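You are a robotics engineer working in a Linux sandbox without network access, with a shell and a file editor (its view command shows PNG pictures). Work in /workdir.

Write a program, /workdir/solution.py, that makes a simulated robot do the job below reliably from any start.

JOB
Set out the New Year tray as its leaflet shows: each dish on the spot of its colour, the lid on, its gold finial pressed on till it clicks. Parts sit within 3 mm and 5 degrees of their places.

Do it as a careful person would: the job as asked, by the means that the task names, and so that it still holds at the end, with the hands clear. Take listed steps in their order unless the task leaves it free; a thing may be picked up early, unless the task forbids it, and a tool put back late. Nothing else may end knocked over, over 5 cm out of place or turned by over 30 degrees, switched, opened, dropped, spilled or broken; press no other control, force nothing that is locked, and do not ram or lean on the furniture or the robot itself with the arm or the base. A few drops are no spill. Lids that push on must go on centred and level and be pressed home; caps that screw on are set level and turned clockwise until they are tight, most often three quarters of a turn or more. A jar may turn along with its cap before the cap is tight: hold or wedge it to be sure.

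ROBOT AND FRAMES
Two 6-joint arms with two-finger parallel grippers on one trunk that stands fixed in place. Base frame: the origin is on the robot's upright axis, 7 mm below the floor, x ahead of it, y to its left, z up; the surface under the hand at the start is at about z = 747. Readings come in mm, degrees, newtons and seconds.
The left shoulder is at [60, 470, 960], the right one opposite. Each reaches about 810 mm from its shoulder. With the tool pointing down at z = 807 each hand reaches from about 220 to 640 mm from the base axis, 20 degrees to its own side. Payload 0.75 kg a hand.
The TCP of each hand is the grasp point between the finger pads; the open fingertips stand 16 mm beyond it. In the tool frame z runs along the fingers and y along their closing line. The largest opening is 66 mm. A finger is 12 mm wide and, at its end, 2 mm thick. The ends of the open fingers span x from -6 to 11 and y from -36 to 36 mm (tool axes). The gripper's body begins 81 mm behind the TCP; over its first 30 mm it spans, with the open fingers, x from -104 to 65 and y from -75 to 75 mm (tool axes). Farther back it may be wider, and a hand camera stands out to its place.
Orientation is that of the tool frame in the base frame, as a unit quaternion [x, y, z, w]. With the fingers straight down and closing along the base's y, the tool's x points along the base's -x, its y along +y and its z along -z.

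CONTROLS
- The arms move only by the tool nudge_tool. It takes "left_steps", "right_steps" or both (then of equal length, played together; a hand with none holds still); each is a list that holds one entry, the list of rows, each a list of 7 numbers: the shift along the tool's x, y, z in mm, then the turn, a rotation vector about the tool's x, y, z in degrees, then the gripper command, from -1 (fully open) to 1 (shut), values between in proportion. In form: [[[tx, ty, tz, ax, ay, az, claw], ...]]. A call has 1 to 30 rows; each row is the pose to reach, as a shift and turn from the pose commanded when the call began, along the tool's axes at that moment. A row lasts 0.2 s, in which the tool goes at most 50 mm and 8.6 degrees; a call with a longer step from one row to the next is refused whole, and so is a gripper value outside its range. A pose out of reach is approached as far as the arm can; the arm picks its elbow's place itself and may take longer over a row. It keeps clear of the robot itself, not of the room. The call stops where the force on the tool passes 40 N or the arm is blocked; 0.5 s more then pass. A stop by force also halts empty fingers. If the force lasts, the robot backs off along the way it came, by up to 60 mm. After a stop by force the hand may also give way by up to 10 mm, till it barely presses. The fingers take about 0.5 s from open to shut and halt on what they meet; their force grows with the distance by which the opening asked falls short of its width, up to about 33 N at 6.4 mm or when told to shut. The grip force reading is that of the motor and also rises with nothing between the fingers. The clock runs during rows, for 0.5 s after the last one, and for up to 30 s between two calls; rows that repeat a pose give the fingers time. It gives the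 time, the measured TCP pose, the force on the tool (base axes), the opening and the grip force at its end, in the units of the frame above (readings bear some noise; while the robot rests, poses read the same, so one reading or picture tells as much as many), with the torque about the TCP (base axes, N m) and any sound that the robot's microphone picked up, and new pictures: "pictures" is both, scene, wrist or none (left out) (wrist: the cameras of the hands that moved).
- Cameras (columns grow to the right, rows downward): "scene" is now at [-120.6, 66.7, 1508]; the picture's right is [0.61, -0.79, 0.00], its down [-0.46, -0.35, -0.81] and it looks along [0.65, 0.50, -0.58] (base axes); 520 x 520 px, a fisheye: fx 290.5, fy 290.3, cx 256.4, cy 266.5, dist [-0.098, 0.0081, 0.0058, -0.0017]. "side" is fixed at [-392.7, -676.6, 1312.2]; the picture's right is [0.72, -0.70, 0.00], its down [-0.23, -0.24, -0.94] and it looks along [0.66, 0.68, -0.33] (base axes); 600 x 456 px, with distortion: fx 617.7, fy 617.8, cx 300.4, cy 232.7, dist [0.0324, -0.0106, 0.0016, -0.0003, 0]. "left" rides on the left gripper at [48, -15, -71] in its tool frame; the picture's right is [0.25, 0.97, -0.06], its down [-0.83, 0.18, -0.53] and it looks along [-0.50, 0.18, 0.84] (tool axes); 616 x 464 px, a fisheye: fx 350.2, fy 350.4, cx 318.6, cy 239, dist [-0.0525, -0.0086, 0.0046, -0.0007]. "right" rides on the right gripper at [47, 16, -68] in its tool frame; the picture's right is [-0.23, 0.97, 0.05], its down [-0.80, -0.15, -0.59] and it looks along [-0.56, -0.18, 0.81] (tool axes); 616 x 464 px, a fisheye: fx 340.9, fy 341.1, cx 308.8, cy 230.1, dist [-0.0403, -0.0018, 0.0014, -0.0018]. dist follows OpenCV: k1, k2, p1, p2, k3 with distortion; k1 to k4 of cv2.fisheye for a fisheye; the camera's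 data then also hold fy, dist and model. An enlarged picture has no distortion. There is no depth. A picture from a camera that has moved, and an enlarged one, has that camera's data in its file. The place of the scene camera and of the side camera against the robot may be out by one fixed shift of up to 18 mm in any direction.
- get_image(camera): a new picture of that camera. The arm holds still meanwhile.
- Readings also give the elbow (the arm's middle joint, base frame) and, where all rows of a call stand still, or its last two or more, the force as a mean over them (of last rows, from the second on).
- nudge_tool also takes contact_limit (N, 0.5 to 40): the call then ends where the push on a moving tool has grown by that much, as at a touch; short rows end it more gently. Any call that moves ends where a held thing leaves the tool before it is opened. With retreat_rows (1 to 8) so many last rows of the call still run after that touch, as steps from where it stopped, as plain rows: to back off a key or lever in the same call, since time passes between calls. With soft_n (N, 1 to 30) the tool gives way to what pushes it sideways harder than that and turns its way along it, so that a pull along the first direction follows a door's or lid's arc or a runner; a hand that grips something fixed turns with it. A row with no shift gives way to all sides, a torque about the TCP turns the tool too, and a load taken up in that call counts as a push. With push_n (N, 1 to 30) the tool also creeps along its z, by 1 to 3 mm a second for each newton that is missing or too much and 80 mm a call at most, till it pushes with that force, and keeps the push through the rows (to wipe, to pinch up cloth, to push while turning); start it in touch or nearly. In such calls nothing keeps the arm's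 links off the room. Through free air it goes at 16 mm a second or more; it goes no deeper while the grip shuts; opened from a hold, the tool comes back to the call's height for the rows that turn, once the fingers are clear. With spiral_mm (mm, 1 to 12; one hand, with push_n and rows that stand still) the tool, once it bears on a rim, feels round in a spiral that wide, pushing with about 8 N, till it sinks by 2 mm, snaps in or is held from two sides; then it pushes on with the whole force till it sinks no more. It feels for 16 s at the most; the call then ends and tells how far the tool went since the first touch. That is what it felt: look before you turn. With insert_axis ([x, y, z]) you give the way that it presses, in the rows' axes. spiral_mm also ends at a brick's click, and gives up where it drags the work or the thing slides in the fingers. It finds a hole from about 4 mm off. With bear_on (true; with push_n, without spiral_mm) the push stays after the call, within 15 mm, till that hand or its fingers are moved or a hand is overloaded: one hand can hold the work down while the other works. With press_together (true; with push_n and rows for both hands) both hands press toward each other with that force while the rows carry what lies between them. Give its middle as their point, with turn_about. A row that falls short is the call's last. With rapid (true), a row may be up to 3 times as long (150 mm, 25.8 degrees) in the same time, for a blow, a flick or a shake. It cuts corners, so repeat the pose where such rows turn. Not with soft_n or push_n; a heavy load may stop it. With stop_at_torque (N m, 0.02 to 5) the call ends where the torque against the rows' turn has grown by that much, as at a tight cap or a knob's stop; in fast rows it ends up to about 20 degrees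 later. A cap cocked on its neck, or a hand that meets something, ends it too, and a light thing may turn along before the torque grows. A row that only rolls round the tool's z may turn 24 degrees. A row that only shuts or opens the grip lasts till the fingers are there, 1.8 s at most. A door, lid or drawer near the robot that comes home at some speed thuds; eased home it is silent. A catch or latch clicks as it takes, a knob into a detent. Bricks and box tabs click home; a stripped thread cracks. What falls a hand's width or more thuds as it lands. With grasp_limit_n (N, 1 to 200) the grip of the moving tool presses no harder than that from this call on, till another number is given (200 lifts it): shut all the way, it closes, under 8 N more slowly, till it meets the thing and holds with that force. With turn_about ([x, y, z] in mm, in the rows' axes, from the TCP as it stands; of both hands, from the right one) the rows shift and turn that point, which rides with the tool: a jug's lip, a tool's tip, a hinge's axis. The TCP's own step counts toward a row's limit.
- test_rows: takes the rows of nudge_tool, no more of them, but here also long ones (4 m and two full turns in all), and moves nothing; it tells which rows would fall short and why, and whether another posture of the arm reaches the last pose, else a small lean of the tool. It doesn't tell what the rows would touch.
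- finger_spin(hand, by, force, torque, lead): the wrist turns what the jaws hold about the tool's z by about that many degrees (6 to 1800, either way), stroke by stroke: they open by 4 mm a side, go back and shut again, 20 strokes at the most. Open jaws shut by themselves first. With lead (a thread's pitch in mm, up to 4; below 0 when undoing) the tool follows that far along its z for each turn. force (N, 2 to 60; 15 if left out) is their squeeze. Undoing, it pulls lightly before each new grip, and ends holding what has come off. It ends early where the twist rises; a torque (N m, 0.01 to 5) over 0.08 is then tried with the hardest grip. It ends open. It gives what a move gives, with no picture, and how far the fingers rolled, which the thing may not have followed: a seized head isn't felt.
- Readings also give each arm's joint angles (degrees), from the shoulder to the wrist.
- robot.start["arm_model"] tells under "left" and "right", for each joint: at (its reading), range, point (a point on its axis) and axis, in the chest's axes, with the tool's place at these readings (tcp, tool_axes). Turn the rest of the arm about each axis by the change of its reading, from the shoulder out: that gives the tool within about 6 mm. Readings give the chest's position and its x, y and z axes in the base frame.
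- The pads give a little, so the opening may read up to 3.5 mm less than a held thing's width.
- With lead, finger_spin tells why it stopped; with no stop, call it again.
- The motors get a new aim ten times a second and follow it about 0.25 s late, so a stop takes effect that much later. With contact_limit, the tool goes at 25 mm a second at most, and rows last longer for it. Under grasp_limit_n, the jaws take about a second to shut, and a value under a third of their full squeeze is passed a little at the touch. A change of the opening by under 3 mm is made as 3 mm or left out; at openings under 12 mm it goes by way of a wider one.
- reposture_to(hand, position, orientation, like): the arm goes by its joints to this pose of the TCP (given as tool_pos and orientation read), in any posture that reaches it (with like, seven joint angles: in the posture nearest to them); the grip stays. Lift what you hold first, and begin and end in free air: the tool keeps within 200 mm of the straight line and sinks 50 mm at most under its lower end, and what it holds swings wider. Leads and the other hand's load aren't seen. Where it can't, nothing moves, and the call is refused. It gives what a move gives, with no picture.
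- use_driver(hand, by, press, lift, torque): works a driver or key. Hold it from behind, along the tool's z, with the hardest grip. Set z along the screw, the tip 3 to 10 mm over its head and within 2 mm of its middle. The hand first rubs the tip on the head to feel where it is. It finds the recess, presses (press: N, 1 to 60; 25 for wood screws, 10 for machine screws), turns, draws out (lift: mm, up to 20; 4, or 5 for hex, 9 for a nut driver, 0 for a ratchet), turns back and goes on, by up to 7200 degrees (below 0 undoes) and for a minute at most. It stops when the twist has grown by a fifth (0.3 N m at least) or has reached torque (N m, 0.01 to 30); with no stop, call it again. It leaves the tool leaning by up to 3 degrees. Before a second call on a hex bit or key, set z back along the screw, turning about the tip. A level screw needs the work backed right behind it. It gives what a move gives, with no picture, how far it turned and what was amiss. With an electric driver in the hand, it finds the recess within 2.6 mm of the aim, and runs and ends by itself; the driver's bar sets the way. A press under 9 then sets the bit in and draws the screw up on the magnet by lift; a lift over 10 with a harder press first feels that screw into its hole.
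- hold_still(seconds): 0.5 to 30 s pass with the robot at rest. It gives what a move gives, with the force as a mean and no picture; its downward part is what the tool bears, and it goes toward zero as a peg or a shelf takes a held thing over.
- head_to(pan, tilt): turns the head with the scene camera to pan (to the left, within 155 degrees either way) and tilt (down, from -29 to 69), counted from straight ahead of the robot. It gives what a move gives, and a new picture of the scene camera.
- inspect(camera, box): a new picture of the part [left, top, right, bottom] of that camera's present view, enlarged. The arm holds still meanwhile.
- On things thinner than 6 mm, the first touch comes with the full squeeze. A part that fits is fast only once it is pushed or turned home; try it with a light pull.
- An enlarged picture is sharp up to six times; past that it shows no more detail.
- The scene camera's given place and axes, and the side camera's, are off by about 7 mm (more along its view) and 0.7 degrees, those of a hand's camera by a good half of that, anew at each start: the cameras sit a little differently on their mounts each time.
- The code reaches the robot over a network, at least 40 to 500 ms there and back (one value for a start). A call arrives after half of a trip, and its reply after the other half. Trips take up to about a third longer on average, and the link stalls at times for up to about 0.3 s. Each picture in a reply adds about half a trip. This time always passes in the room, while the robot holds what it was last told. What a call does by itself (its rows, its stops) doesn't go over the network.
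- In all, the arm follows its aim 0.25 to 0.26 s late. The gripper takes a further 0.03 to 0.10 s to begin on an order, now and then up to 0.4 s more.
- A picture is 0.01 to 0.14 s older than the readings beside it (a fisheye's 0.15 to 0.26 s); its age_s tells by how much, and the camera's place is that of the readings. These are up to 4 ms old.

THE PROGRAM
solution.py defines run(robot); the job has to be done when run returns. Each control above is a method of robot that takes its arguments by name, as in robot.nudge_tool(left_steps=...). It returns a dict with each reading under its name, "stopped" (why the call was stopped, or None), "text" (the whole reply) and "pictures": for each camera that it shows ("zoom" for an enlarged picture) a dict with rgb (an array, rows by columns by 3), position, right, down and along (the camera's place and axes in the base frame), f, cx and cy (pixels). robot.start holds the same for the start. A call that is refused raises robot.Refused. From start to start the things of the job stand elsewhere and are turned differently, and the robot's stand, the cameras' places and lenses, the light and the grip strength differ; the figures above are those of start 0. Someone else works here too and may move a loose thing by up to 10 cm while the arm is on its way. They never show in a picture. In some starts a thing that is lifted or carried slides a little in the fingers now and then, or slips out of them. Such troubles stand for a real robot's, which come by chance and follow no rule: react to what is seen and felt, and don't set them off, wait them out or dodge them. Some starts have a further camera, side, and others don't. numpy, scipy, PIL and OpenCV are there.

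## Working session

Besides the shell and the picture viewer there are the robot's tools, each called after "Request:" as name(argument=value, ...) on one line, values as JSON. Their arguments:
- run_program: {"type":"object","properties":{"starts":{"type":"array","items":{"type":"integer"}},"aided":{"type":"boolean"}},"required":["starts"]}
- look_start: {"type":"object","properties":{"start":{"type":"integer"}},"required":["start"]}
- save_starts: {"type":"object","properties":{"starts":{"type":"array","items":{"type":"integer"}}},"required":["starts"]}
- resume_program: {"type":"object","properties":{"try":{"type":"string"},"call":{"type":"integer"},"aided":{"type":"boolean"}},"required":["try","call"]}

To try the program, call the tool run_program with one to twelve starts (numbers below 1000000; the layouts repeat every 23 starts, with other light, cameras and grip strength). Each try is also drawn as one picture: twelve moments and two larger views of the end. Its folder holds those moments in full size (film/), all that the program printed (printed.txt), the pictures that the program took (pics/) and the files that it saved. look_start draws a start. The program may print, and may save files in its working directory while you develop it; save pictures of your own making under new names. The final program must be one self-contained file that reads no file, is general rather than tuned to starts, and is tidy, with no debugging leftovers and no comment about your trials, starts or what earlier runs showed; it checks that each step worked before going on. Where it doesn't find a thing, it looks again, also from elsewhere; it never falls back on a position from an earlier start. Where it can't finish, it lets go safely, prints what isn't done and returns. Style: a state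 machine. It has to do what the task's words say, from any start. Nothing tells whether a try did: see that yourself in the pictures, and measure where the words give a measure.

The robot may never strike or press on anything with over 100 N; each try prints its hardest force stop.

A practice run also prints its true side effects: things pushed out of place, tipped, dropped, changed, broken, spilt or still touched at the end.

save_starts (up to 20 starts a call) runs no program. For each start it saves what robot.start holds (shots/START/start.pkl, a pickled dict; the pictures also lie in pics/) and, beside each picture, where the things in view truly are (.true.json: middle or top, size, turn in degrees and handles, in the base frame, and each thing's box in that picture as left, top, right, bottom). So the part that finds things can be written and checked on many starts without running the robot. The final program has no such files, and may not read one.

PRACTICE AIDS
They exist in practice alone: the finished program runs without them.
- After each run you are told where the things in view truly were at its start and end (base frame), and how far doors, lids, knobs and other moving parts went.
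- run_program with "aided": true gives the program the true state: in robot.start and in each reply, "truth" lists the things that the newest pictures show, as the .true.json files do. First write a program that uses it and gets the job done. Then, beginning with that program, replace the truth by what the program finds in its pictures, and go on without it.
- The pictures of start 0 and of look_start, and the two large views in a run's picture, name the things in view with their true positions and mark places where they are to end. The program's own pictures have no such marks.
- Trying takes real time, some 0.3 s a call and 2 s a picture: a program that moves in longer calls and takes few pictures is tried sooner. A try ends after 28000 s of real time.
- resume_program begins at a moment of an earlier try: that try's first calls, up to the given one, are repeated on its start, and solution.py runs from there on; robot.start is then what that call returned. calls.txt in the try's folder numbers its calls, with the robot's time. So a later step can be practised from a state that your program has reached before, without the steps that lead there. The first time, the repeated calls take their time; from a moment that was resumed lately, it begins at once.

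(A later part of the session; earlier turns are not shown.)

```bash
cd /workdir && cat build.sh && wc -l src/* && cat src/a_base.py src/b_shapes.py
```

```text
#!/bin/sh
cd /workdir; if [ "$1" = final ]; then cat src/[a-y]_*.py > solution.py; else cat src/[a-y]_*.py src/z_rec.py > solution.py; fi; python -c "import ast;ast.parse(open('solution.py').read())" && wc -l solution.py
  118 src/a_base.py
  254 src/b_shapes.py
  236 src/c_vision.py
  310 src/d_arm.py
  215 src/e_table.py
  134 src/f_eyes.py
  170 src/g_plan.py
  370 src/h_job.py
   56 src/z_rec.py
 1863 total
"""Set out the New Year tray: the cup, the eight dishes, the lid and its finial.

The head camera surveys the board; the hand cameras guide each grip and each placing by
fitting the outlines of the parts. The job itself is a state machine (class Job, at the end).
Lengths are in mm, angles in degrees, and a pose is a 4 x 4 matrix.
"""
from collections import Counter, namedtuple
from dataclasses import dataclass, field, replace
from functools import cached_property
from itertools import permutations, product

import cv2
import numpy as np
from numpy.linalg import inv, norm, solve
from scipy.ndimage import map_coordinates
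from scipy.optimize import linear_sum_assignment
from scipy.spatial import ConvexHull
from scipy.spatial.transform import Rotation


class Setback(Exception):
    """A step did not work out; the job looks again and goes on from what it sees."""


class Impasse(Exception):
    """The job cannot be finished."""


# ---------------------------------------------------------------- geometry

UP = np.array([0.0, 0.0, 1.0])


def turn(vectors):
    """Rotation matrices of rotation vectors."""
    vectors = np.radians(np.asarray(vectors, float))
    if vectors.ndim == 1:
        return cv2.Rodrigues(vectors)[0]
    return Rotation.from_rotvec(vectors).as_matrix()


def turn_vector(matrix):
    return Rotation.from_matrix(matrix[:3, :3]).as_rotvec(degrees=True)


def pose(position=(0, 0, 0), rotation=np.eye(3)):
    count = np.broadcast_shapes(np.shape(position)[:-1], np.shape(rotation)[:-2])
    result = np.zeros(count + (4, 4))
    result[..., :3, :3], result[..., :3, 3], result[..., 3, 3] = rotation, position, 1
    return result


def upright(position, yaw=0.0):
    return pose(position, turn(np.multiply.outer(yaw, UP)))


def raised(frame, height):
    return pose(height * UP) @ frame


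def nudged(frame, six):
    """The frame shifted, and turned about its own origin, along the outer axes."""
    six = np.asarray(six, float)
    return pose(frame[..., :3, 3] + six[..., :3], turn(six[..., 3:]) @ frame[..., :3, :3])


def difference(frame, origin):
    """The six numbers by which origin has to be nudged to become frame."""
    return np.r_[frame[:3, 3] - origin[:3, 3], turn_vector(frame[:3, :3] @ origin[:3, :3].T)]


def leverage(origin, frame):
    """Matrix that turns a nudge of origin into that of a frame that rides with it."""
    result = np.eye(6)
    result[:3, 3:] = np.radians(np.cross(np.eye(3), frame[:3, 3] - origin[:3, 3])).T
    return result


def moved(frame, points):
    return np.asarray(points, float) @ frame[:3, :3].T + frame[:3, 3]


def yaw_of(frame):
    return np.degrees(np.arctan2(frame[1, 0] - frame[0, 1], frame[0, 0] + frame[1, 1]))


def tilt_of(frame):
    return np.degrees(np.arccos(np.clip(frame[2, 2], -1, 1)))


def apart(frame, other):
    """Level distance between two frames."""
    return norm(frame[..., :2, 3] - other[..., :2, 3], axis=-1)


def unit(vectors):
    return vectors / (norm(vectors, axis=-1, keepdims=True) + 1e-12)


def bearing(angle):
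    """Level unit vectors for angles about the vertical."""
    angle = np.radians(angle)
    return np.stack([np.cos(angle), np.sin(angle), np.zeros_like(angle)], -1)


def heading(vector):
    return np.degrees(np.arctan2(vector[1], vector[0]))


def grid(*axes):
    return np.stack(np.meshgrid(*axes, indexing="ij"), -1).reshape(-1, len(axes)).astype(float)


def spread(level, height, tilt, yaw):
    """Covariance of a pose from its standard deviations."""
    return np.diag(np.maximum([level, level, height, tilt, tilt, yaw], 1e-2) ** 2.0)


# ---------------------------------------------------------------- shapes

# Proportions of the set, for a tray 216 mm across. Its true scale is measured at each start.
TRAY_RADIUS, TRAY_FLOOR, DIVIDER_TOP, RIM_TOP = 108.0, 8.0, 15.6, 22.0
SPOT_CIRCLE, SPOT_RADIUS, SLOT_CIRCLE = 68.0, 13.1, 66.35
DISH_CORNERS = np.array([[-32.15, -11.4, 0], [25.5, -35.3, 0], [30.4, -18, 0], [32.15, 0, 0],
                         [30.4, 18, 0], [25.5, 35.3, 0], [-32.15, 11.4, 0]])
DISH_HEIGHT, WALL, CUP_RADIUS, CUP_WALL = 34.0, 2.1, 28.75, 2.4
LID_TOP, FLANGE_TOP, STUD_TOP = 42.0, 44.3, 57.0
FINIAL_PROFILE = np.array([[12, 0], [12, 13], [15, 17], [15, 23.5], [13.6, 25.6], [10, 27.6], [5, 28.7], [0, 29]])
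PAGE = pose(rotation=turn([0, 30, 0]))
PAGE_CORNERS = np.array([[0, 210, 0], [0, -210, 0], [0, -210, 297], [0, 210, 297]])
PAGE_COLUMNS, PAGE_ROWS = np.linspace(201, -201, 6), (267, 137, 7)
BOARD_CORNERS, BOARD_THICKNESS = np.array([[-170, -380, 0], [170, -380, 0], [170, 380, 0], [-170, 380, 0.0]]), 12.0
FINGERTIP = np.array([4.0, 0.0, 16.0])

# Edges are rows of a point and the edge's direction there. A block is a convex body that hides
# what lies behind its opaque faces; a column is an upright prism that the hand has to avoid.
Block = namedtuple("Block", "planes opaque")
Column = namedtuple("Column", "sides top")


def line_edges(start, end, spacing=2.5):
    start, end = np.asarray(start, float), np.asarray(end, float)
    count = max(int(norm(end - start) / spacing), 2)
    shares = (np.arange(count)[:, None] + 0.8) / (count + 0.6)
    return np.c_[start + shares * (end - start), np.tile(unit(end - start), (count, 1))]


def loop_edges(corners, spacing=2.5):
    return np.vstack([line_edges(a, b, spacing) for a, b in zip(corners, np.roll(corners, -1, 0))])


def circle_edges(radius, height, spacing=2.5, centre=(0, 0, 0)):
    angles = np.linspace(0, 360, int(2 * np.pi * radius / spacing), endpoint=False)
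    return np.c_[radius * bearing(angles) + height * UP + centre, bearing(angles + 90)]


def circle(radius):
    return radius * bearing(np.arange(0, 360, 10.0))


def wall_normals(corners):
    return unit(np.cross(np.roll(corners, -1, 0) - corners, UP))


def inset(corners, depth):
    after = wall_normals(corners)
    before = np.roll(after, 1, 0)
    return corners - depth * (after + before) / (1 + (after * before).sum(1, keepdims=True))


def side_planes(corners):
    normals = wall_normals(corners)
    return np.c_[normals, -(normals * corners).sum(1)]


def tube(corners, low, high, floor=False, roof=False):
    planes = np.r_[side_planes(corners), [[0, 0, -1, low], [0, 0, 1, -high]]]
    return Block(planes, np.r_[np.ones(len(corners), bool), floor, roof])


def hidden(block, points, eye):
    """Which points the block hides from the eye; all are given in the block's frame."""
    starts = points @ block.planes[:, :3].T + block.planes[:, 3]
    slopes = (eye - points) @ block.planes[:, :3].T + 1e-9
    crossings = -starts / slopes
    entries, exits = np.where(slopes < 0, crossings, -np.inf), np.where(slopes > 0, crossings, np.inf)
    first, last = entries.max(1), exits.min(1)
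    return (first < last) & (first < 1) & (
        (first > 0) & block.opaque[entries.argmax(1)] | (last > 0) & block.opaque[exits.argmin(1)])


@dataclass
class Shape:
    """What a kind of part looks like and the room that it takes up."""

    creases: list
    blocks: list = field(default_factory=list)
    columns: list = field(default_factory=list)
    footprint: np.ndarray = None
    profile: np.ndarray = None

    def __post_init__(self):
        self.creases = np.vstack(self.creases)
        self.height = max([column.top for column in self.columns], default=0)

    def edges(self, eye):
        """The creases and, for a round part, its silhouette as seen from the eye."""
        if self.profile is None:
            return self.creases
        rim = np.vstack([radius * bearing(np.arange(0, 360, 7.5)) + height * UP for radius, height in self.profile])
        along = unit(rim.mean(0) - eye)
        across = unit(np.cross(along, [0.6, 0.8, 0] if abs(along[2]) > 0.9 else UP))
        flat = (rim - eye) @ np.c_[across, np.cross(along, across)] / ((rim - eye) @ along)[:, None]
        corners = rim[ConvexHull(flat).vertices]
        starts, ends = corners, np.roll(corners, -1, 0)
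        short = norm(ends - starts, axis=1) < 5
        straight = ~short & (abs(norm(starts[:, :2], axis=1) - norm(ends[:, :2], axis=1)) < 0.1)
        arcs = np.c_[(starts + ends) / 2, unit(ends - starts)][short & (starts[:, 2] > 0)]
        return np.vstack([self.creases, arcs] + [line_edges(*pair) for pair in zip(starts[straight], ends[straight])])


def dish_shape():
    top = DISH_HEIGHT * UP
    creases = [loop_edges(DISH_CORNERS + top, 2), loop_edges(inset(DISH_CORNERS, WALL) + top, 2),
               loop_edges(DISH_CORNERS, 3)] + [line_edges(c, c + top, 3) for c in DISH_CORNERS[[0, 1, 5, 6]]]
    return Shape(creases, [tube(inset(DISH_CORNERS, 0.1), 0.8, DISH_HEIGHT - 0.1, floor=True)],
                 [Column(side_planes(DISH_CORNERS), DISH_HEIGHT)], DISH_CORNERS)


def cup_shape():
    creases = [circle_edges(CUP_RADIUS, DISH_HEIGHT), circle_edges(CUP_RADIUS - CUP_WALL, DISH_HEIGHT),
               circle_edges(CUP_RADIUS, 0)]
    return Shape(creases, [tube(circle(CUP_RADIUS - 0.1), 0.8, DISH_HEIGHT - 0.1, floor=True)],
                 [Column(side_planes(circle(CUP_RADIUS)), DISH_HEIGHT)], circle(CUP_RADIUS),
                 np.array([[CUP_RADIUS, 0], [CUP_RADIUS, DISH_HEIGHT]]))


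def tray_shape():
    creases = [circle_edges(30, DIVIDER_TOP, 4), circle_edges(32, DIVIDER_TOP, 4), circle_edges(99.8, RIM_TOP, 8),
               circle_edges(102.7, RIM_TOP, 8), circle_edges(TRAY_RADIUS, TRAY_FLOOR, 8), circle_edges(TRAY_RADIUS, 0, 8)]
    for angle in np.arange(0, 360, 45.0):
        creases.append(circle_edges(SPOT_RADIUS, TRAY_FLOOR, 3, SPOT_CIRCLE * bearing(angle)))
        divider = upright(15 * UP, angle + 22.5)
        creases += [line_edges(*moved(divider, [[33, side, 0], [98, side, 0]]), 5) for side in (-1, 1)]
    return Shape(creases, [tube(circle(101.3), 0, RIM_TOP - 0.1), tube(circle(TRAY_RADIUS - 0.2), -1, TRAY_FLOOR - 0.1, roof=True)],
                 [Column(side_planes(circle(103)), RIM_TOP), Column(side_planes(circle(TRAY_RADIUS)), TRAY_FLOOR)],
                 circle(TRAY_RADIUS))


def lid_shape():
    creases = [circle_edges(TRAY_RADIUS, LID_TOP, 5), circle_edges(96, LID_TOP, 5), circle_edges(TRAY_RADIUS, 0, 8),
               circle_edges(18, FLANGE_TOP, 2)]
    blocks = [tube(circle(TRAY_RADIUS - 0.2), 0, LID_TOP - 0.1), tube(circle(96.5), LID_TOP - 12, LID_TOP - 0.1),
              tube(circle(17.8), LID_TOP, FLANGE_TOP - 0.1, roof=True), tube(circle(6), LID_TOP, STUD_TOP, roof=True)]
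    return Shape(creases, blocks, [Column(side_planes(circle(TRAY_RADIUS)), FLANGE_TOP),
                                   Column(side_planes(circle(6)), STUD_TOP)], circle(TRAY_RADIUS))


def finial_shape():
    height = FINIAL_PROFILE[-1, 1]
    return Shape([circle_edges(12, 0)], [tube(circle(11.9), 0, 17, roof=True), tube(circle(14.5), 17, 24, True, True)],
                 [Column(side_planes(circle(15)), height)], circle(15), FINIAL_PROFILE)


def leaflet_shape():
    lines = [([0, y, PAGE_ROWS[0]], [0, y, PAGE_ROWS[-1]]) for y in PAGE_COLUMNS]
    lines += [([0, PAGE_COLUMNS[0], z], [0, PAGE_COLUMNS[-1], z]) for z in PAGE_ROWS]
    corners = moved(PAGE, PAGE_CORNERS)
    sides = np.array([[*-PAGE[:3, 0], 0], [0, 1, 0, -210], [0, -1, 0, -210]])
    return Shape([loop_edges(corners, 8)] + [line_edges(*moved(PAGE, line), 25) for line in lines],
                 columns=[Column(sides, corners[:, 2].max())])


def board_shape():
    return Shape([loop_edges(BOARD_CORNERS + height * UP, 8) for height in (0, BOARD_THICKNESS)],
                 [tube(inset(BOARD_CORNERS, 0.1), -1, BOARD_THICKNESS - 0.1, roof=True)],
                 [Column(side_planes(BOARD_CORNERS), BOARD_THICKNESS)])


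SHAPES = {"tray": tray_shape(), "cup": cup_shape(), "dish": dish_shape(), "lid": lid_shape(),
          "finial": finial_shape(), "leaflet": leaflet_shape(), "board": board_shape()}


def finger_pieces(gap):
    """Corners of the convex pieces of both fingers, in the tool frame."""
    blade = [[-1, 0, 16], [9, 0, 16], [-1, 2, 16], [9, 2, 16], [14.3, 2, -10], [14.3, 13.1, -10],
             [-10.5, 2, -10], [-10.5, 13.1, -10]]
    shank = blade[4:] + [[x, y, -35] for x in (-19, 20) for y in (4, 26)]
    knuckle = [[x, y, z] for x in (-28, 28) for y, z in ((5, -47), (5, -80), (27, -47), (27, -80))]
    return [(np.array(piece) + [0, gap / 2, 0]) * [1, side, 1] for piece in (blade, shank, shank[4:] + knuckle)
            for side in (-1, 1)]


def hand_points(gap):
    """Points on the outside of the fingers and of the gripper's body, in the tool frame."""
    tip, root = np.array([[-1, 2, 16], [4, 2, 16], [9, 2, 16]]), np.array([[-10.5, 13.1, -10], [2, 13.1, -10], [14.3, 13.1, -10]])
    finger = np.vstack([tip + share * (root - tip) for share in (0, 0.08, 0.16, 0.24, 0.32, 0.4, 0.7, 1, 1.5, 2)])
    finger = np.r_[finger, tip - [0, 2, 0]] + [0, gap / 2, 0]
    body = np.r_[grid([-25, 25], [40, 75], [-75]), grid([60], [0, 35], [-68]), grid([-104, -60], [0, 35], [-92])]
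    return np.vstack([np.r_[finger, body] * [1, side, 1] for side in (-1, 1)])


def finger_shape(gap):
    """The outline of the fingertips, against which a hand camera's place is checked."""
    ends = np.array([[[9.01, 2.05, 16.07], [14.29, 13.12, -10]], [[9.01, 0.07, 16.07], [-0.87, 0.07, 16.07]],
                     [[-0.87, 0.07, 16.07], [-18.81, 4.9, -35]]]) + [0, gap / 2, 0]
    return Shape([line_edges(*pair, 2) for side in (-1, 1) for pair in ends * [1, side, 1]])


@dataclass(eq=False)
class Part:
    """A thing of the job, and where it is believed to be."""

    kind: str
    frame: np.ndarray
    scale: float
    colour: str = ""
    doubt: np.ndarray = field(default_factory=lambda: spread(2, 0.3, 0, 1.5))
    shape: Shape = None

    def __post_init__(self):
        self.shape = self.shape or SHAPES[self.kind]

    def __str__(self):
        return f"{self.colour} {self.kind}".strip()

    @property
    def height(self):
        return self.scale * self.shape.height

    @property
    def radius(self):
        return self.scale * norm(self.shape.footprint, axis=1).max()

    def at(self, frame):
        return replace(self, frame=frame)

    def outer(self, points):
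        return moved(self.frame, self.scale * np.asarray(points, float))

    def inner(self, points):
        return moved(inv(self.frame), points) / self.scale

    def edges(self, eye):
        edges = self.shape.edges(self.inner(eye))
        return np.c_[self.outer(edges[:, :3]), edges[:, 3:] @ self.frame[:3, :3].T]

    def hides(self, points, eye):
        points, eye = self.inner(points), self.inner(eye)
        result = np.zeros(len(points), bool)
        for block in self.shape.blocks:
            result |= hidden(block, points, eye)
        return result

    def hull(self):
        """Points round the foot and the top."""
        foot = loop_edges(self.shape.footprint, 8)[:, :3]
        foot = np.r_[foot, self.shape.footprint] if self.kind == "dish" else self.shape.footprint
        return self.outer(np.r_[foot, foot + self.shape.columns[0].top * UP, [self.shape.height * UP]])

    def beside(self, points):
        """Level distance of points from the part; below zero over it."""
        sides = self.shape.columns[0].sides
        return self.scale * (self.inner(points) @ sides[:, :3].T + sides[:, 3]).max(-1)

    def clearance(self, points):
        """Distance of points from the part; below zero inside it."""
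        points = self.inner(points)
        return self.scale * np.min([np.maximum((points @ column.sides[:, :3].T + column.sides[:, 3]).max(-1),
                                               points[..., 2] - column.top) for column in self.shape.columns], 0)
```

```bash
cd /workdir && cat src/d_arm.py
```

```text
# ---------------------------------------------------------------- arms

FULL_OPENING = 66.0
ROW_TURN = 7.0


class Linkage:
    """Kinematics of an arm. Joints: azimuth, shoulder, elbow bend, roll, wrist bend, spin."""

    AXES = (2, 1, 1, 2, 1, 2)

    def __init__(self, model, chest):
        real = [k for k, (low, high) in enumerate(model["range"]) if high > low]
        points = moved(chest, np.array(model["point"])[real])
        axes = np.array(model["axis"])[real] @ chest[:3, :3].T
        rotation = Rotation.from_matrix(np.transpose(model["tool_axes"])).as_matrix()
        tool = chest @ pose(model["tcp"], rotation)
        self.shoulder = points[1]
        self.upper = norm(points[2] - points[1])
        self.fore = norm(points[4] - points[2])
        self.hand = norm(tool[:3, 3] - points[4])
        joints = self.joints(tool)
        signs = np.sign((self.jacobian(joints)[3:].T * axes).sum(1))
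        ends = joints[:, None] + signs[:, None] * (np.array(model["range"]) - np.array(model["at"])[:, None])[real]
        self.low, self.high = ends.min(1), ends.max(1)
        self.low[[2, 4]] = 8.0, 12.0

    def frames(self, joints):
        frame, result = pose(self.shoulder), []
        for axis, angle, link in zip(self.AXES, joints, (0, self.upper, self.fore, 0, 0, self.hand)):
            result.append(frame)
            rotation = turn(np.eye(3)[axis] * angle)
            frame = frame @ pose(link * rotation[:, 2], rotation)
        return result + [frame]

    def tool(self, joints):
        return self.frames(joints)[-1]

    def jacobian(self, joints):
        """Shift and turn of the tool for one degree of each joint."""
        *frames, tool = self.frames(joints)
        axes = np.array([frame[:3, axis] for frame, axis in zip(frames, self.AXES)])
        levers = tool[:3, 3] - np.array([frame[:3, 3] for frame in frames])
        return np.r_[np.radians(np.cross(axes, levers)).T, axes.T]

    def joints(self, tools):
        """Elbow-up postures for tool poses; the arm is stretched where they are too far."""
        x, y, z = (tools[..., :3, 3] - self.hand * tools[..., :3, 2] - self.shoulder).T
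        cosine = (x * x + y * y + z * z - self.upper ** 2 - self.fore ** 2) / (2 * self.upper * self.fore)
        elbow = np.arccos(np.clip(cosine, -1, 1))
        shoulder = np.arctan2(np.hypot(x, y), z) - np.arctan2(
            self.fore * np.sin(elbow), self.upper + self.fore * np.cos(elbow))
        azimuth = np.arctan2(y, x)
        forearm = (turn(np.multiply.outer(np.degrees(azimuth), UP))
                   @ turn(np.multiply.outer(np.degrees(shoulder + elbow), [0, 1, 0])))
        w = np.einsum("...ki,...kj->ij...", forearm, tools[..., :3, :3])
        wrist = np.arctan2(w[1, 2], w[0, 2]), np.arccos(np.clip(w[2, 2], -1, 1)), np.arctan2(w[2, 1], -w[2, 0])
        return np.degrees([azimuth, shoulder, elbow, *wrist]).T

    def margin(self, joints):
        """Room left to the nearest joint limit; a degree of the shoulder counts most."""
        return (np.minimum(joints - self.low, self.high - joints) * [1, 4, 1, 1, 1, 1.5]).min(-1)

    def loads(self, joints):
        """Rough gravity torque on each joint, with 1 for the shoulder of a stretched arm."""
        *frames, tool = self.frames(joints)
        shoulder, elbow, wrist = (frames[k][:3, 3] for k in (1, 2, 4))
        weights = ((1, 0.35, (shoulder + elbow) / 2), (2, 0.35, (elbow + wrist) / 2),
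                   (5, 0.3, 0.6 * wrist + 0.4 * tool[:3, 3]))
        torques = np.zeros(6)
        for last, weight, place in weights:
            for k in range(1, last + 1):
                lever, axis = place - frames[k][:3, 3], frames[k][:3, self.AXES[k]]
                torques[k] += weight * (lever[0] * axis[1] - lever[1] * axis[0])
        return torques / 400


class Deviation:
    """Learns how far the tool truly lies from its reading, as a Gaussian process over postures."""

    WANDER = spread(1.0, 1.0, 0.35, 0.35)
    PLAY = spread(0.5, 0.4, 0.15, 0.2)
    REACH = np.array([25, 25, 40, 25, 30, 90.0])

    def __init__(self, linkage):
        self.linkage = linkage
        self.sightings = []
        self.recent = np.zeros(6)

    def causes(self, joints):
        """Effect on the tool of joint offsets, sag and a misplaced base, one column for each."""
        jacobian = self.linkage.jacobian(joints)
        lever = self.linkage.tool(joints)[:3, 3] - self.linkage.shoulder
        base_turn = np.r_[np.radians(np.cross(np.eye(3), lever)).T, np.eye(3)]
        return np.c_[jacobian * [1.0, 1.0, 1.5, 2.5, 2.5, 2.5],
                     jacobian * self.linkage.loads(joints) * [0, 1.0, 2.0, 10, 10, 0],
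                     np.eye(6)[:, :3] * 6.0, base_turn * 0.4]

    def kernel(self, these, those):
        gaps = (np.array([s[0] for s in these])[:, None] - np.array([s[0] for s in those])) / self.REACH
        near = np.exp(-0.5 * (gaps ** 2).sum(2))
        return np.vstack([s[1] for s in these]) @ np.vstack([s[1] for s in those]).T + np.kron(near, self.WANDER)

    def covariance(self, sightings):
        result = self.kernel(sightings, sightings)
        for k, sighting in enumerate(sightings):
            result[6 * k:6 * k + 6, 6 * k:6 * k + 6] += self.PLAY + sighting[3]
        return result

    def learn(self, joints, error, doubt):
        """Take in an error that was seen with so much doubt."""
        expected, own = self.at(joints), self.doubt(joints)
        self.sightings = [s for s in self.sightings[-69:] if norm((s[0] - joints) / self.REACH) > 0.12]
        self.sightings.append((joints, self.causes(joints), error, doubt))
        self.precision = inv(self.covariance(self.sightings))
        self.weights = self.precision @ np.concatenate([s[2] for s in self.sightings])
        self.recent = np.zeros(6)
        self.recent = expected + own @ solve(own + doubt, error - expected) - self.at(joints)

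    def at(self, joints):
        if not self.sightings:
            return np.zeros(6)
        fading = np.exp(-0.5 * norm((joints - self.sightings[-1][0]) / self.REACH) ** 2)
        return self.kernel([(joints, self.causes(joints))], self.sightings) @ self.weights + fading * self.recent

    def doubt(self, joints):
        unseen = spread(5, 5, 3, 3)
        if not self.sightings:
            return unseen
        here = [(joints, self.causes(joints))]
        link = self.kernel(here, self.sightings)
        return inv(inv(self.kernel(here, here) - link @ self.precision @ link.T + self.PLAY) + inv(unseen))


class Arm:
    """One arm: keeps track of its commanded pose and makes up for the friction of its joints."""

    PARKED = np.array([0, 0, 70, 0, 110, 0.0])
    LEAST_STEPS = np.array([0.04, 0.08, 0.08, 0.1, 0.1, 0.25])
    # Degrees that each joint gives under one newton metre.
    SOFTNESS = np.array([0.25, 0.2, 0.25, 0.65, 0.65, 0.65])
    # First guess at how far the command leads each joint while that turns back and forward.
    LAGS = np.array([[-0.14, -1.6, -0.6, -0.15, -0.15, -0.2], [0.14, -0.35, -0.15, 0.15, 0.15, 0.2]])
    LAG_DOUBTS = np.array([0.06, 0.15, 0.1, 0.06, 0.06, 0.1])

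    def __init__(self, robot, side):
        start = robot.start
        self.robot, self.side = robot, side
        chest = pose(start["chest position"], np.transpose(start["chest axes"]))
        self.linkage = Linkage(start["arm_model"][side], chest)
        self.deviation = Deviation(self.linkage)
        self.clicks = 0
        self.note(start)
        self.command, self.command_known = self.reading, False
        self.opening, self.lags = FULL_OPENING, self.LAGS.copy()

    def note(self, reply):
        rotation = Rotation.from_quat(reply[self.side + "_orientation"]).as_matrix()
        self.reply, self.reading = reply, pose(reply[self.side + "_tool_pos"], rotation)
        self.gap = reply[self.side + "_finger_gap"]
        self.force = np.array(reply.get(self.side + "_mean force", reply[self.side + "_force"]))
        self.clicks += any(sound in str(reply.get("heard")) for sound in ("snap", "click"))

    @property
    def joints(self):
        return self.linkage.joints(self.reading)

    @property
    def tool(self):
        """Where the tool truly is, as far as that is known."""
        return nudged(self.reading, self.deviation.at(self.joints))

    def posture(self, tool):
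        """The joint readings at which the tool truly has this pose."""
        joints = self.linkage.joints(tool)
        for _ in range(3):
            joints = self.linkage.joints(nudged(tool, -self.deviation.at(joints)))
        return joints

    def play(self, commands, **options):
        """Send commanded poses as rows."""
        claw = 1 - 2 * self.opening / FULL_OPENING
        while commands:
            rows = []
            for command in commands[:30]:
                step = inv(self.command) @ command
                rows.append([*map(float, step[:3, 3]), *map(float, turn_vector(step)), float(claw)])
                if norm(rows[-1][3:6]) > 165:
                    break
            self.note(self.robot.nudge_tool(**{self.side + "_steps": [rows]}, **options))
            self.command, commands = commands[len(rows) - 1], commands[len(rows):]
            if self.reply["stopped"] or "out of reach" in self.reply["text"]:
                self.command, self.command_known = self.at_ease(), False
                raise Setback(f"the {self.side} arm stopped: {self.reply['stopped'] or 'out of reach'}")

    def regain_command(self):
        """Give the arm, in free air, a commanded pose that is known again."""
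        if self.command_known:
            return
        target = self.linkage.tool(np.clip(self.joints, self.linkage.low + 2, self.linkage.high - 2))
        self.note(self.robot.reposture_to(
            hand=self.side, position=target[:3, 3].tolist(),
            orientation=Rotation.from_matrix(target[:3, :3]).as_quat().tolist(),
            like=list(self.reply[self.side + "_joint angles"])))
        self.command, self.command_known = target, not self.reply["stopped"]

    def lag_scale(self, joints):
        """The shoulder's friction grows with its load."""
        return np.array([1, 0.25 + max(self.linkage.loads(joints)[1], 0), 1, 1, 1, 1])

    def lag(self):
        return (self.linkage.joints(self.command) - self.joints) / self.lag_scale(self.joints)

    def follow(self, path, free=True):
        """Move through postures, one for each row, leading each joint by what it will trail."""
        linkage = self.linkage
        lag, anchor, run, commands = self.lag(), self.joints, np.zeros(6), [self.command]
        for joints in path:
            step = joints - anchor
            moving = abs(step) > self.LEAST_STEPS
            run = np.where(moving, np.where(step * run > 0, run + step, step), run)
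            anchor = np.where(moving, joints, anchor)
            usual = np.where(step > 0, self.lags[1], self.lags[0])
            straining = ((lag - usual) * step > 0) & (abs(run) < 0.6)
            lag = np.where(moving & ~straining, usual, lag)
            aim = np.clip(joints + lag * self.lag_scale(joints), linkage.low + 0.5, linkage.high - 0.5)
            last, change = commands[-1], difference(linkage.tool(aim), commands[-1])
            parts = int(max(norm(change[:3]) / 48, norm(change[3:]) / 8.3)) + 1
            commands += [nudged(last, change * (k + 1) / parts) for k in range(parts)]
        self.play(commands[1:] + commands[-1:])
        if free and self.command_known:
            self.learn_lags(run, self.lag() - lag)

    def learn_lags(self, run, excess):
        """Go mainly by the tool's position, which the robot aims for more exactly than its orientation."""
        jacobian = self.linkage.jacobian(self.joints) * self.lag_scale(self.joints)
        weighted = jacobian.T / np.square([0.4, 0.4, 0.4, 0.35, 0.35, 0.35]) @ jacobian
        change = solve(weighted + np.diag(self.LAG_DOUBTS ** -2), weighted @ excess)
        for k in np.flatnonzero(abs(run) > 0.5):
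            self.lags[int(run[k] > 0), k] += 0.6 * np.clip(change[k], -0.4, 0.4)

    def paced(self, postures, stride):
        """One posture for each row on the way through the given ones, with a gentle start and end."""
        postures = np.array([self.joints, *postures])
        tools = [self.linkage.tool(joints) for joints in postures]
        steps = np.array([difference(after, before) for before, after in zip(tools, tools[1:])])
        rows = np.max([norm(steps[:, :3], axis=1) / stride, norm(steps[:, 3:], axis=1) / ROW_TURN,
                       abs(np.diff(postures, axis=0)).max(1) / ROW_TURN], 0)
        rows = np.r_[0, np.cumsum(rows)]
        speeds = np.r_[0.35, 0.7, np.ones(max(int(rows[-1] - 1.1), 0)), 0.7, 0.35] if rows[-1] > 1 else np.ones(2)
        return np.transpose([np.interp(np.cumsum(speeds) / speeds.sum() * rows[-1], rows, angles) for angles in postures.T])

    def line(self, start, end):
        """Postures on the straight line between two true tool poses."""
        change = difference(end, start)
        count = int(max(norm(change[:3]) / 12, norm(change[3:]) / 8)) + 1
        return [self.posture(nudged(start, change * (k + 1) / count)) for k in range(count)]

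    def move(self, tool, stride, free=True):
        self.follow(self.paced(self.line(self.tool, tool), stride), free)

    def travel(self, tool, floor):
        """Take the empty hand to a pose; it swings over with the TCP no lower than the floor."""
        def above(frame):
            return raised(frame, max(floor - frame[2, 3], 0))

        if not self.command_known:
            self.move(above(self.tool), 15)
            self.regain_command()
        swing = np.linspace(self.posture(above(self.tool)), self.posture(above(tool)), 12)
        swing = [self.posture(above(nudged(self.linkage.tool(joints), self.deviation.at(joints)))) for joints in swing]
        self.follow(self.paced(self.line(self.tool, above(self.tool)) + swing + self.line(above(tool), tool), 35))

    def park(self, floor):
        """Hold the hand high, out of the head camera's way."""
        if abs(self.joints - self.PARKED).max() > 5:
            self.travel(nudged(self.linkage.tool(self.PARKED), self.deviation.at(self.PARKED)), floor)

    def settle(self, tool, tolerance, points=FINGERTIP[None]):
        """Go to a pose, and try again until points that ride on the tool are in place.

        The joints stick and slip over short ways, so each new try takes a run-up that moves them all.
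        """
        outward = unit((tool[:3, 3] - self.linkage.shoulder) * [1, 1, 0])
        run_up = nudged(tool, np.r_[10 * UP, 1.3 * outward + UP])
        for attempt in range(6):
            errors = moved(self.tool, points) - moved(tool, points)
            error = max(norm(errors[:, :2], axis=1).max(), abs(errors[:, 2]).max() / 2.5)
            if error < tolerance * (1 + 0.1 * attempt) or attempt == 5:
                return error
            if errors[:, 2].min() > 4:
                self.move(tool, 8)
            else:
                self.follow([self.posture(run_up)] * 3 + [self.posture(tool)])

    def bear_down(self, newtons):
        """Press straight down harder by about this much."""
        torques = -newtons * np.degrees(self.linkage.jacobian(self.joints)[2]) / 1000
        self.play([self.linkage.tool(self.linkage.joints(self.command) + self.SOFTNESS * torques)] * 3)

    def at_ease(self):
        """The commanded pose in which the arm stays where it is and presses on nothing."""
        return self.linkage.tool(self.joints + self.lags.mean(0) * self.lag_scale(self.joints))

    def relax(self):
        self.play([self.at_ease()] * 3)

    def set_opening(self, opening):
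        self.opening = opening
        self.play([self.command] * 3)
```

```bash
cd /workdir && cat src/g_plan.py
```

```text
# ---------------------------------------------------------------- planning

# How a kind of part is taken: the width between the fingers, how deep they reach (with its cost),
# how far the hand may lean, and how far each finger opens to let go.
Handling = namedtuple("Handling", "width depths leans release")
BY_THE_WALL = Handling(WALL, ((10, 0), (7.5, 1)), (0, 13, -13, 25, -25, 36, -36, 46, -46), 2.6)
HANDLING = {"dish": BY_THE_WALL, "cup": BY_THE_WALL._replace(depths=((10, 0),)),
            "lid": Handling(12, ((9.5, 0),), (0, 8, -8, 16, -16, 24, -24), 8),
            "finial": Handling(30, ((13, 0),), (0, 8, -8, 16, -16, 24, -24), 8)}

AMPLE_ROOM = 10.0

# grip is the tool's pose in the part's frame; place is where the part is to stand.
Move = namedtuple("Move", "cost hand part grip place")


def grip_sites(kind):
    """Points where the fingers can close, each with the direction along their width and a cost."""
    if kind != "dish":
        radius = CUP_RADIUS - CUP_WALL / 2 if kind == "cup" else 0
        return [(radius * bearing(angle), angle + 90, 0) for angle in np.arange(0, 360 if radius else 180, 15.0)]
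    corners = inset(DISH_CORNERS, WALL / 2)
    walls = np.roll(corners, -1, 0) - corners
    return [(corners[k] + share * walls[k], heading(walls[k]), cost) for k, share, cost in (
        (2, 0.5, 0), (3, 0.5, 0), (0, 0.48, 0), (5, 0.52, 0), (0, 0.62, 0.8), (5, 0.38, 0.8), (0, 0.34, 0.8), (5, 0.66, 0.8))]


def grips_of(part):
    """The ways to take a part, and what each costs."""
    handling, grips, costs = HANDLING[part.kind], [], []
    for (point, yaw, cost), flip, lean, (depth, extra) in product(
            grip_sites(part.kind), (0, 180), handling.leans, handling.depths):
        depth = depth * min(part.scale, 1) - 4 * abs(np.sin(np.radians(lean)))
        grips.append(upright(part.scale * point + (part.height - depth / 2) * UP, yaw + flip)
                     @ pose(rotation=turn([0, 180 + lean, 0])) @ pose(depth / 2 / np.cos(np.radians(lean)) * UP - FINGERTIP))
        costs.append(cost + extra + 4.5 * (lean / handling.leans[-1]) ** 2)
    return np.array(grips), np.array(costs)


def room_for(tools, gap, others):
    """How near the hand comes to other things in each of its poses, up to an ample distance."""
    points = np.einsum("kij,pj->kpi", tools[:, :3, :3], hand_points(gap), optimize=True) + tools[:, None, :3, 3]
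    room = np.full(len(tools), AMPLE_ROOM)
    owners, numbers = np.nonzero(points[..., 2] < AMPLE_ROOM + max(
        other.frame[2, 3] + other.height for other in others if other.kind != "leaflet"))
    low = points[owners, numbers]
    x, y, z = low.T.copy()
    for other in others:
        if other.kind == "leaflet":
            near = other.clearance(tools[:, :3, 3]) < 170
            room[near] = np.minimum(room[near], other.clearance(points[near]).min(1) - 20)
            continue
        near = z < other.frame[2, 3] + other.height + AMPLE_ROOM
        if other.kind != "board":
            near &= (x - other.frame[0, 3]) ** 2 + (y - other.frame[1, 3]) ** 2 < (other.radius + AMPLE_ROOM) ** 2
        np.minimum.at(room, owners[near], other.clearance(low[near]))
    return room


def reach_costs(hand, tools):
    """How awkward tool poses are for the arm, and the wrist's spin in each."""
    tools = nudged(tools, -hand.deviation.at(hand.linkage.joints(pose(tools[:, :3, 3].mean(0), DOWN))))
    low, high = (hand.linkage.joints(raised(tools, height)) for height in (0, 55))
    margin = np.minimum(hand.linkage.margin(low), hand.linkage.margin(high))
    costs = 3 * (np.maximum(40 - margin, 0) / 28) ** 2 + (low[:, 3] / 45) ** 2
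    return np.where(margin > 12, costs, np.inf), low[:, 5]


class Planner:
    """Finds the easiest way to bring one part to its place, if need be by way of a free spot."""

    def __init__(self, table, hands, part, whim):
        """whim varies the costs, so that a way that has failed is not chosen again and again."""
        self.table, self.hands, self.part = table, hands, part
        self.others = table.obstacles(part)
        self.width = HANDLING[part.kind].width * part.scale
        self.grips, self.costs = grips_of(part)
        self.costs += min(whim, 3) * np.random.default_rng(whim).random(len(self.costs))

    def ends(self, hand, frames, taking):
        """Costs and wrist spins, by pose and grip, of taking or leaving the part in these poses."""
        tools = (np.asarray(frames)[:, None] @ self.grips).reshape(-1, 4, 4)
        costs, spins = reach_costs(hand, tools)
        able = np.isfinite(costs)
        if taking:
            room = room_for(tools[able], self.width + 8, self.others)
            costs[able] += np.where(room > 0, 0.15 * np.maximum(5 - room, 0) ** 2, np.inf)
        else:
            room = room_for(tools[able], self.width + 2 * HANDLING[self.part.kind].release, self.others)
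            costs[able] += np.where(room > -5.5, 0.12 * np.maximum(2 - room, 0) ** 2, np.inf)
        return costs.reshape(len(frames), -1), spins.reshape(len(frames), -1)

    def legs(self, starts, goals):
        """The best move for each pair of a start and a goal, by start and goal."""
        totals = []
        for hand in self.hands:
            (taking, before), (leaving, after) = self.ends(hand, starts, True), self.ends(hand, goals, False)
            totals.append(taking[:, None] + leaving + self.costs + ((before[:, None] - after) / 200) ** 2)
        totals = np.concatenate(totals, -1)
        return [[Move(costs.min(), self.hands[costs.argmin() // len(self.grips)], self.part,
                      self.grips[costs.argmin() % len(self.grips)], goal) for costs, goal in zip(row, goals)] for row in totals]

    def goals(self):
        yaws = [0] if self.part.kind == "dish" else range(0, 360, 15)
        return [place @ upright([0, 0, 0], yaw) for place in self.table.free_places(self.part) for yaw in yaws]

    def direct(self):
        return cheapest(self.legs([self.part.frame], self.goals())[0])

    def stopovers(self):
        """Poses on free spots of the board, within both arms' reach if possible, and what the lack of room costs at each."""
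        spots, room = self.table.free_spots(self.part)
        frames, costs = [], []
        while len(spots) and len(frames) < 140:
            stretch = np.max([norm(spots - hand.linkage.shoulder, axis=1) for hand in self.hands], 0)
            best = (np.minimum(room, 16) - 0.08 * stretch).argmax()
            frames += [upright(spots[best], yaw) for yaw in range(0, 360, 30)]
            costs += [0.02 * max(14 - room[best], 0) ** 2] * 12
            far = norm(spots - spots[best], axis=1) > 35
            spots, room = spots[far], room[far]
        return frames, costs

    def indirect(self):
        """The first of two moves, with the cost of both."""
        frames, costs = self.stopovers()
        if not frames:
            return None
        return cheapest(first._replace(cost=first.cost + cheapest(seconds).cost + cost + 3) for first, seconds, cost
                        in zip(self.legs([self.part.frame], frames)[0], self.legs(frames, self.goals()), costs))

    def aside(self, away):
        """A move that only takes the part from where it is, and keeps it away from a pose."""
        frames, costs = self.stopovers()
        if not frames:
            return None
        return cheapest(move._replace(cost=move.cost + cost) for move, cost in zip(self.legs([self.part.frame], frames)[0], costs)
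                        if min(apart(move.place, away), apart(move.place, self.part.frame)) > 100)


def cheapest(moves):
    return min(filter(None, moves), key=lambda move: move.cost, default=None)


def next_move(table, hands, parts, whim):
    """The best move toward getting one of the parts placed; None if there is none."""
    planners = [Planner(table, hands, part, whim) for part in parts]
    move = cheapest(planner.direct() for planner in planners)
    if move.cost > 3.5:
        move = cheapest([move, *(planner.indirect() for planner in planners)])
    if move.cost == np.inf:
        loose = [other for other in table.parts if other not in parts and not table.in_place(other)]
        nearest = [other for other in loose if apart(other.frame, parts[0].frame) < other.radius + parts[0].radius + 15]
        move = cheapest([move, *(Planner(table, hands, other, whim).aside(parts[0].frame) for other in nearest)])
    return move if move.cost < np.inf else None


def route(hand, part, grip, goal):
    """Poses of a held, level part on its way to the goal, bowed toward the shoulder where reach calls for it."""
    shares = np.linspace(0, 1, 25)
    line = np.linspace(part.frame[:3, 3], goal[:3, 3], len(shares))
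    inward = np.sin(np.pi * shares)[:, None] * unit((hand.linkage.shoulder - line) * [1, 1, 0])
    spin = yaw_of(inv(part.frame) @ goal)
    for bow, extra in product((0, 40, 80, -60, 130, 200), (0, -360, 360)):
        frames = upright(line + bow * inward, yaw_of(part.frame) + shares * (spin + extra))
        joints = np.array([hand.posture(frame @ grip) for frame in frames])
        if hand.linkage.margin(joints).min() > 3 and abs(np.diff(joints, axis=0)).max() < 60:
            return frames
    raise Setback(f"there is no way to carry the {part}")
```

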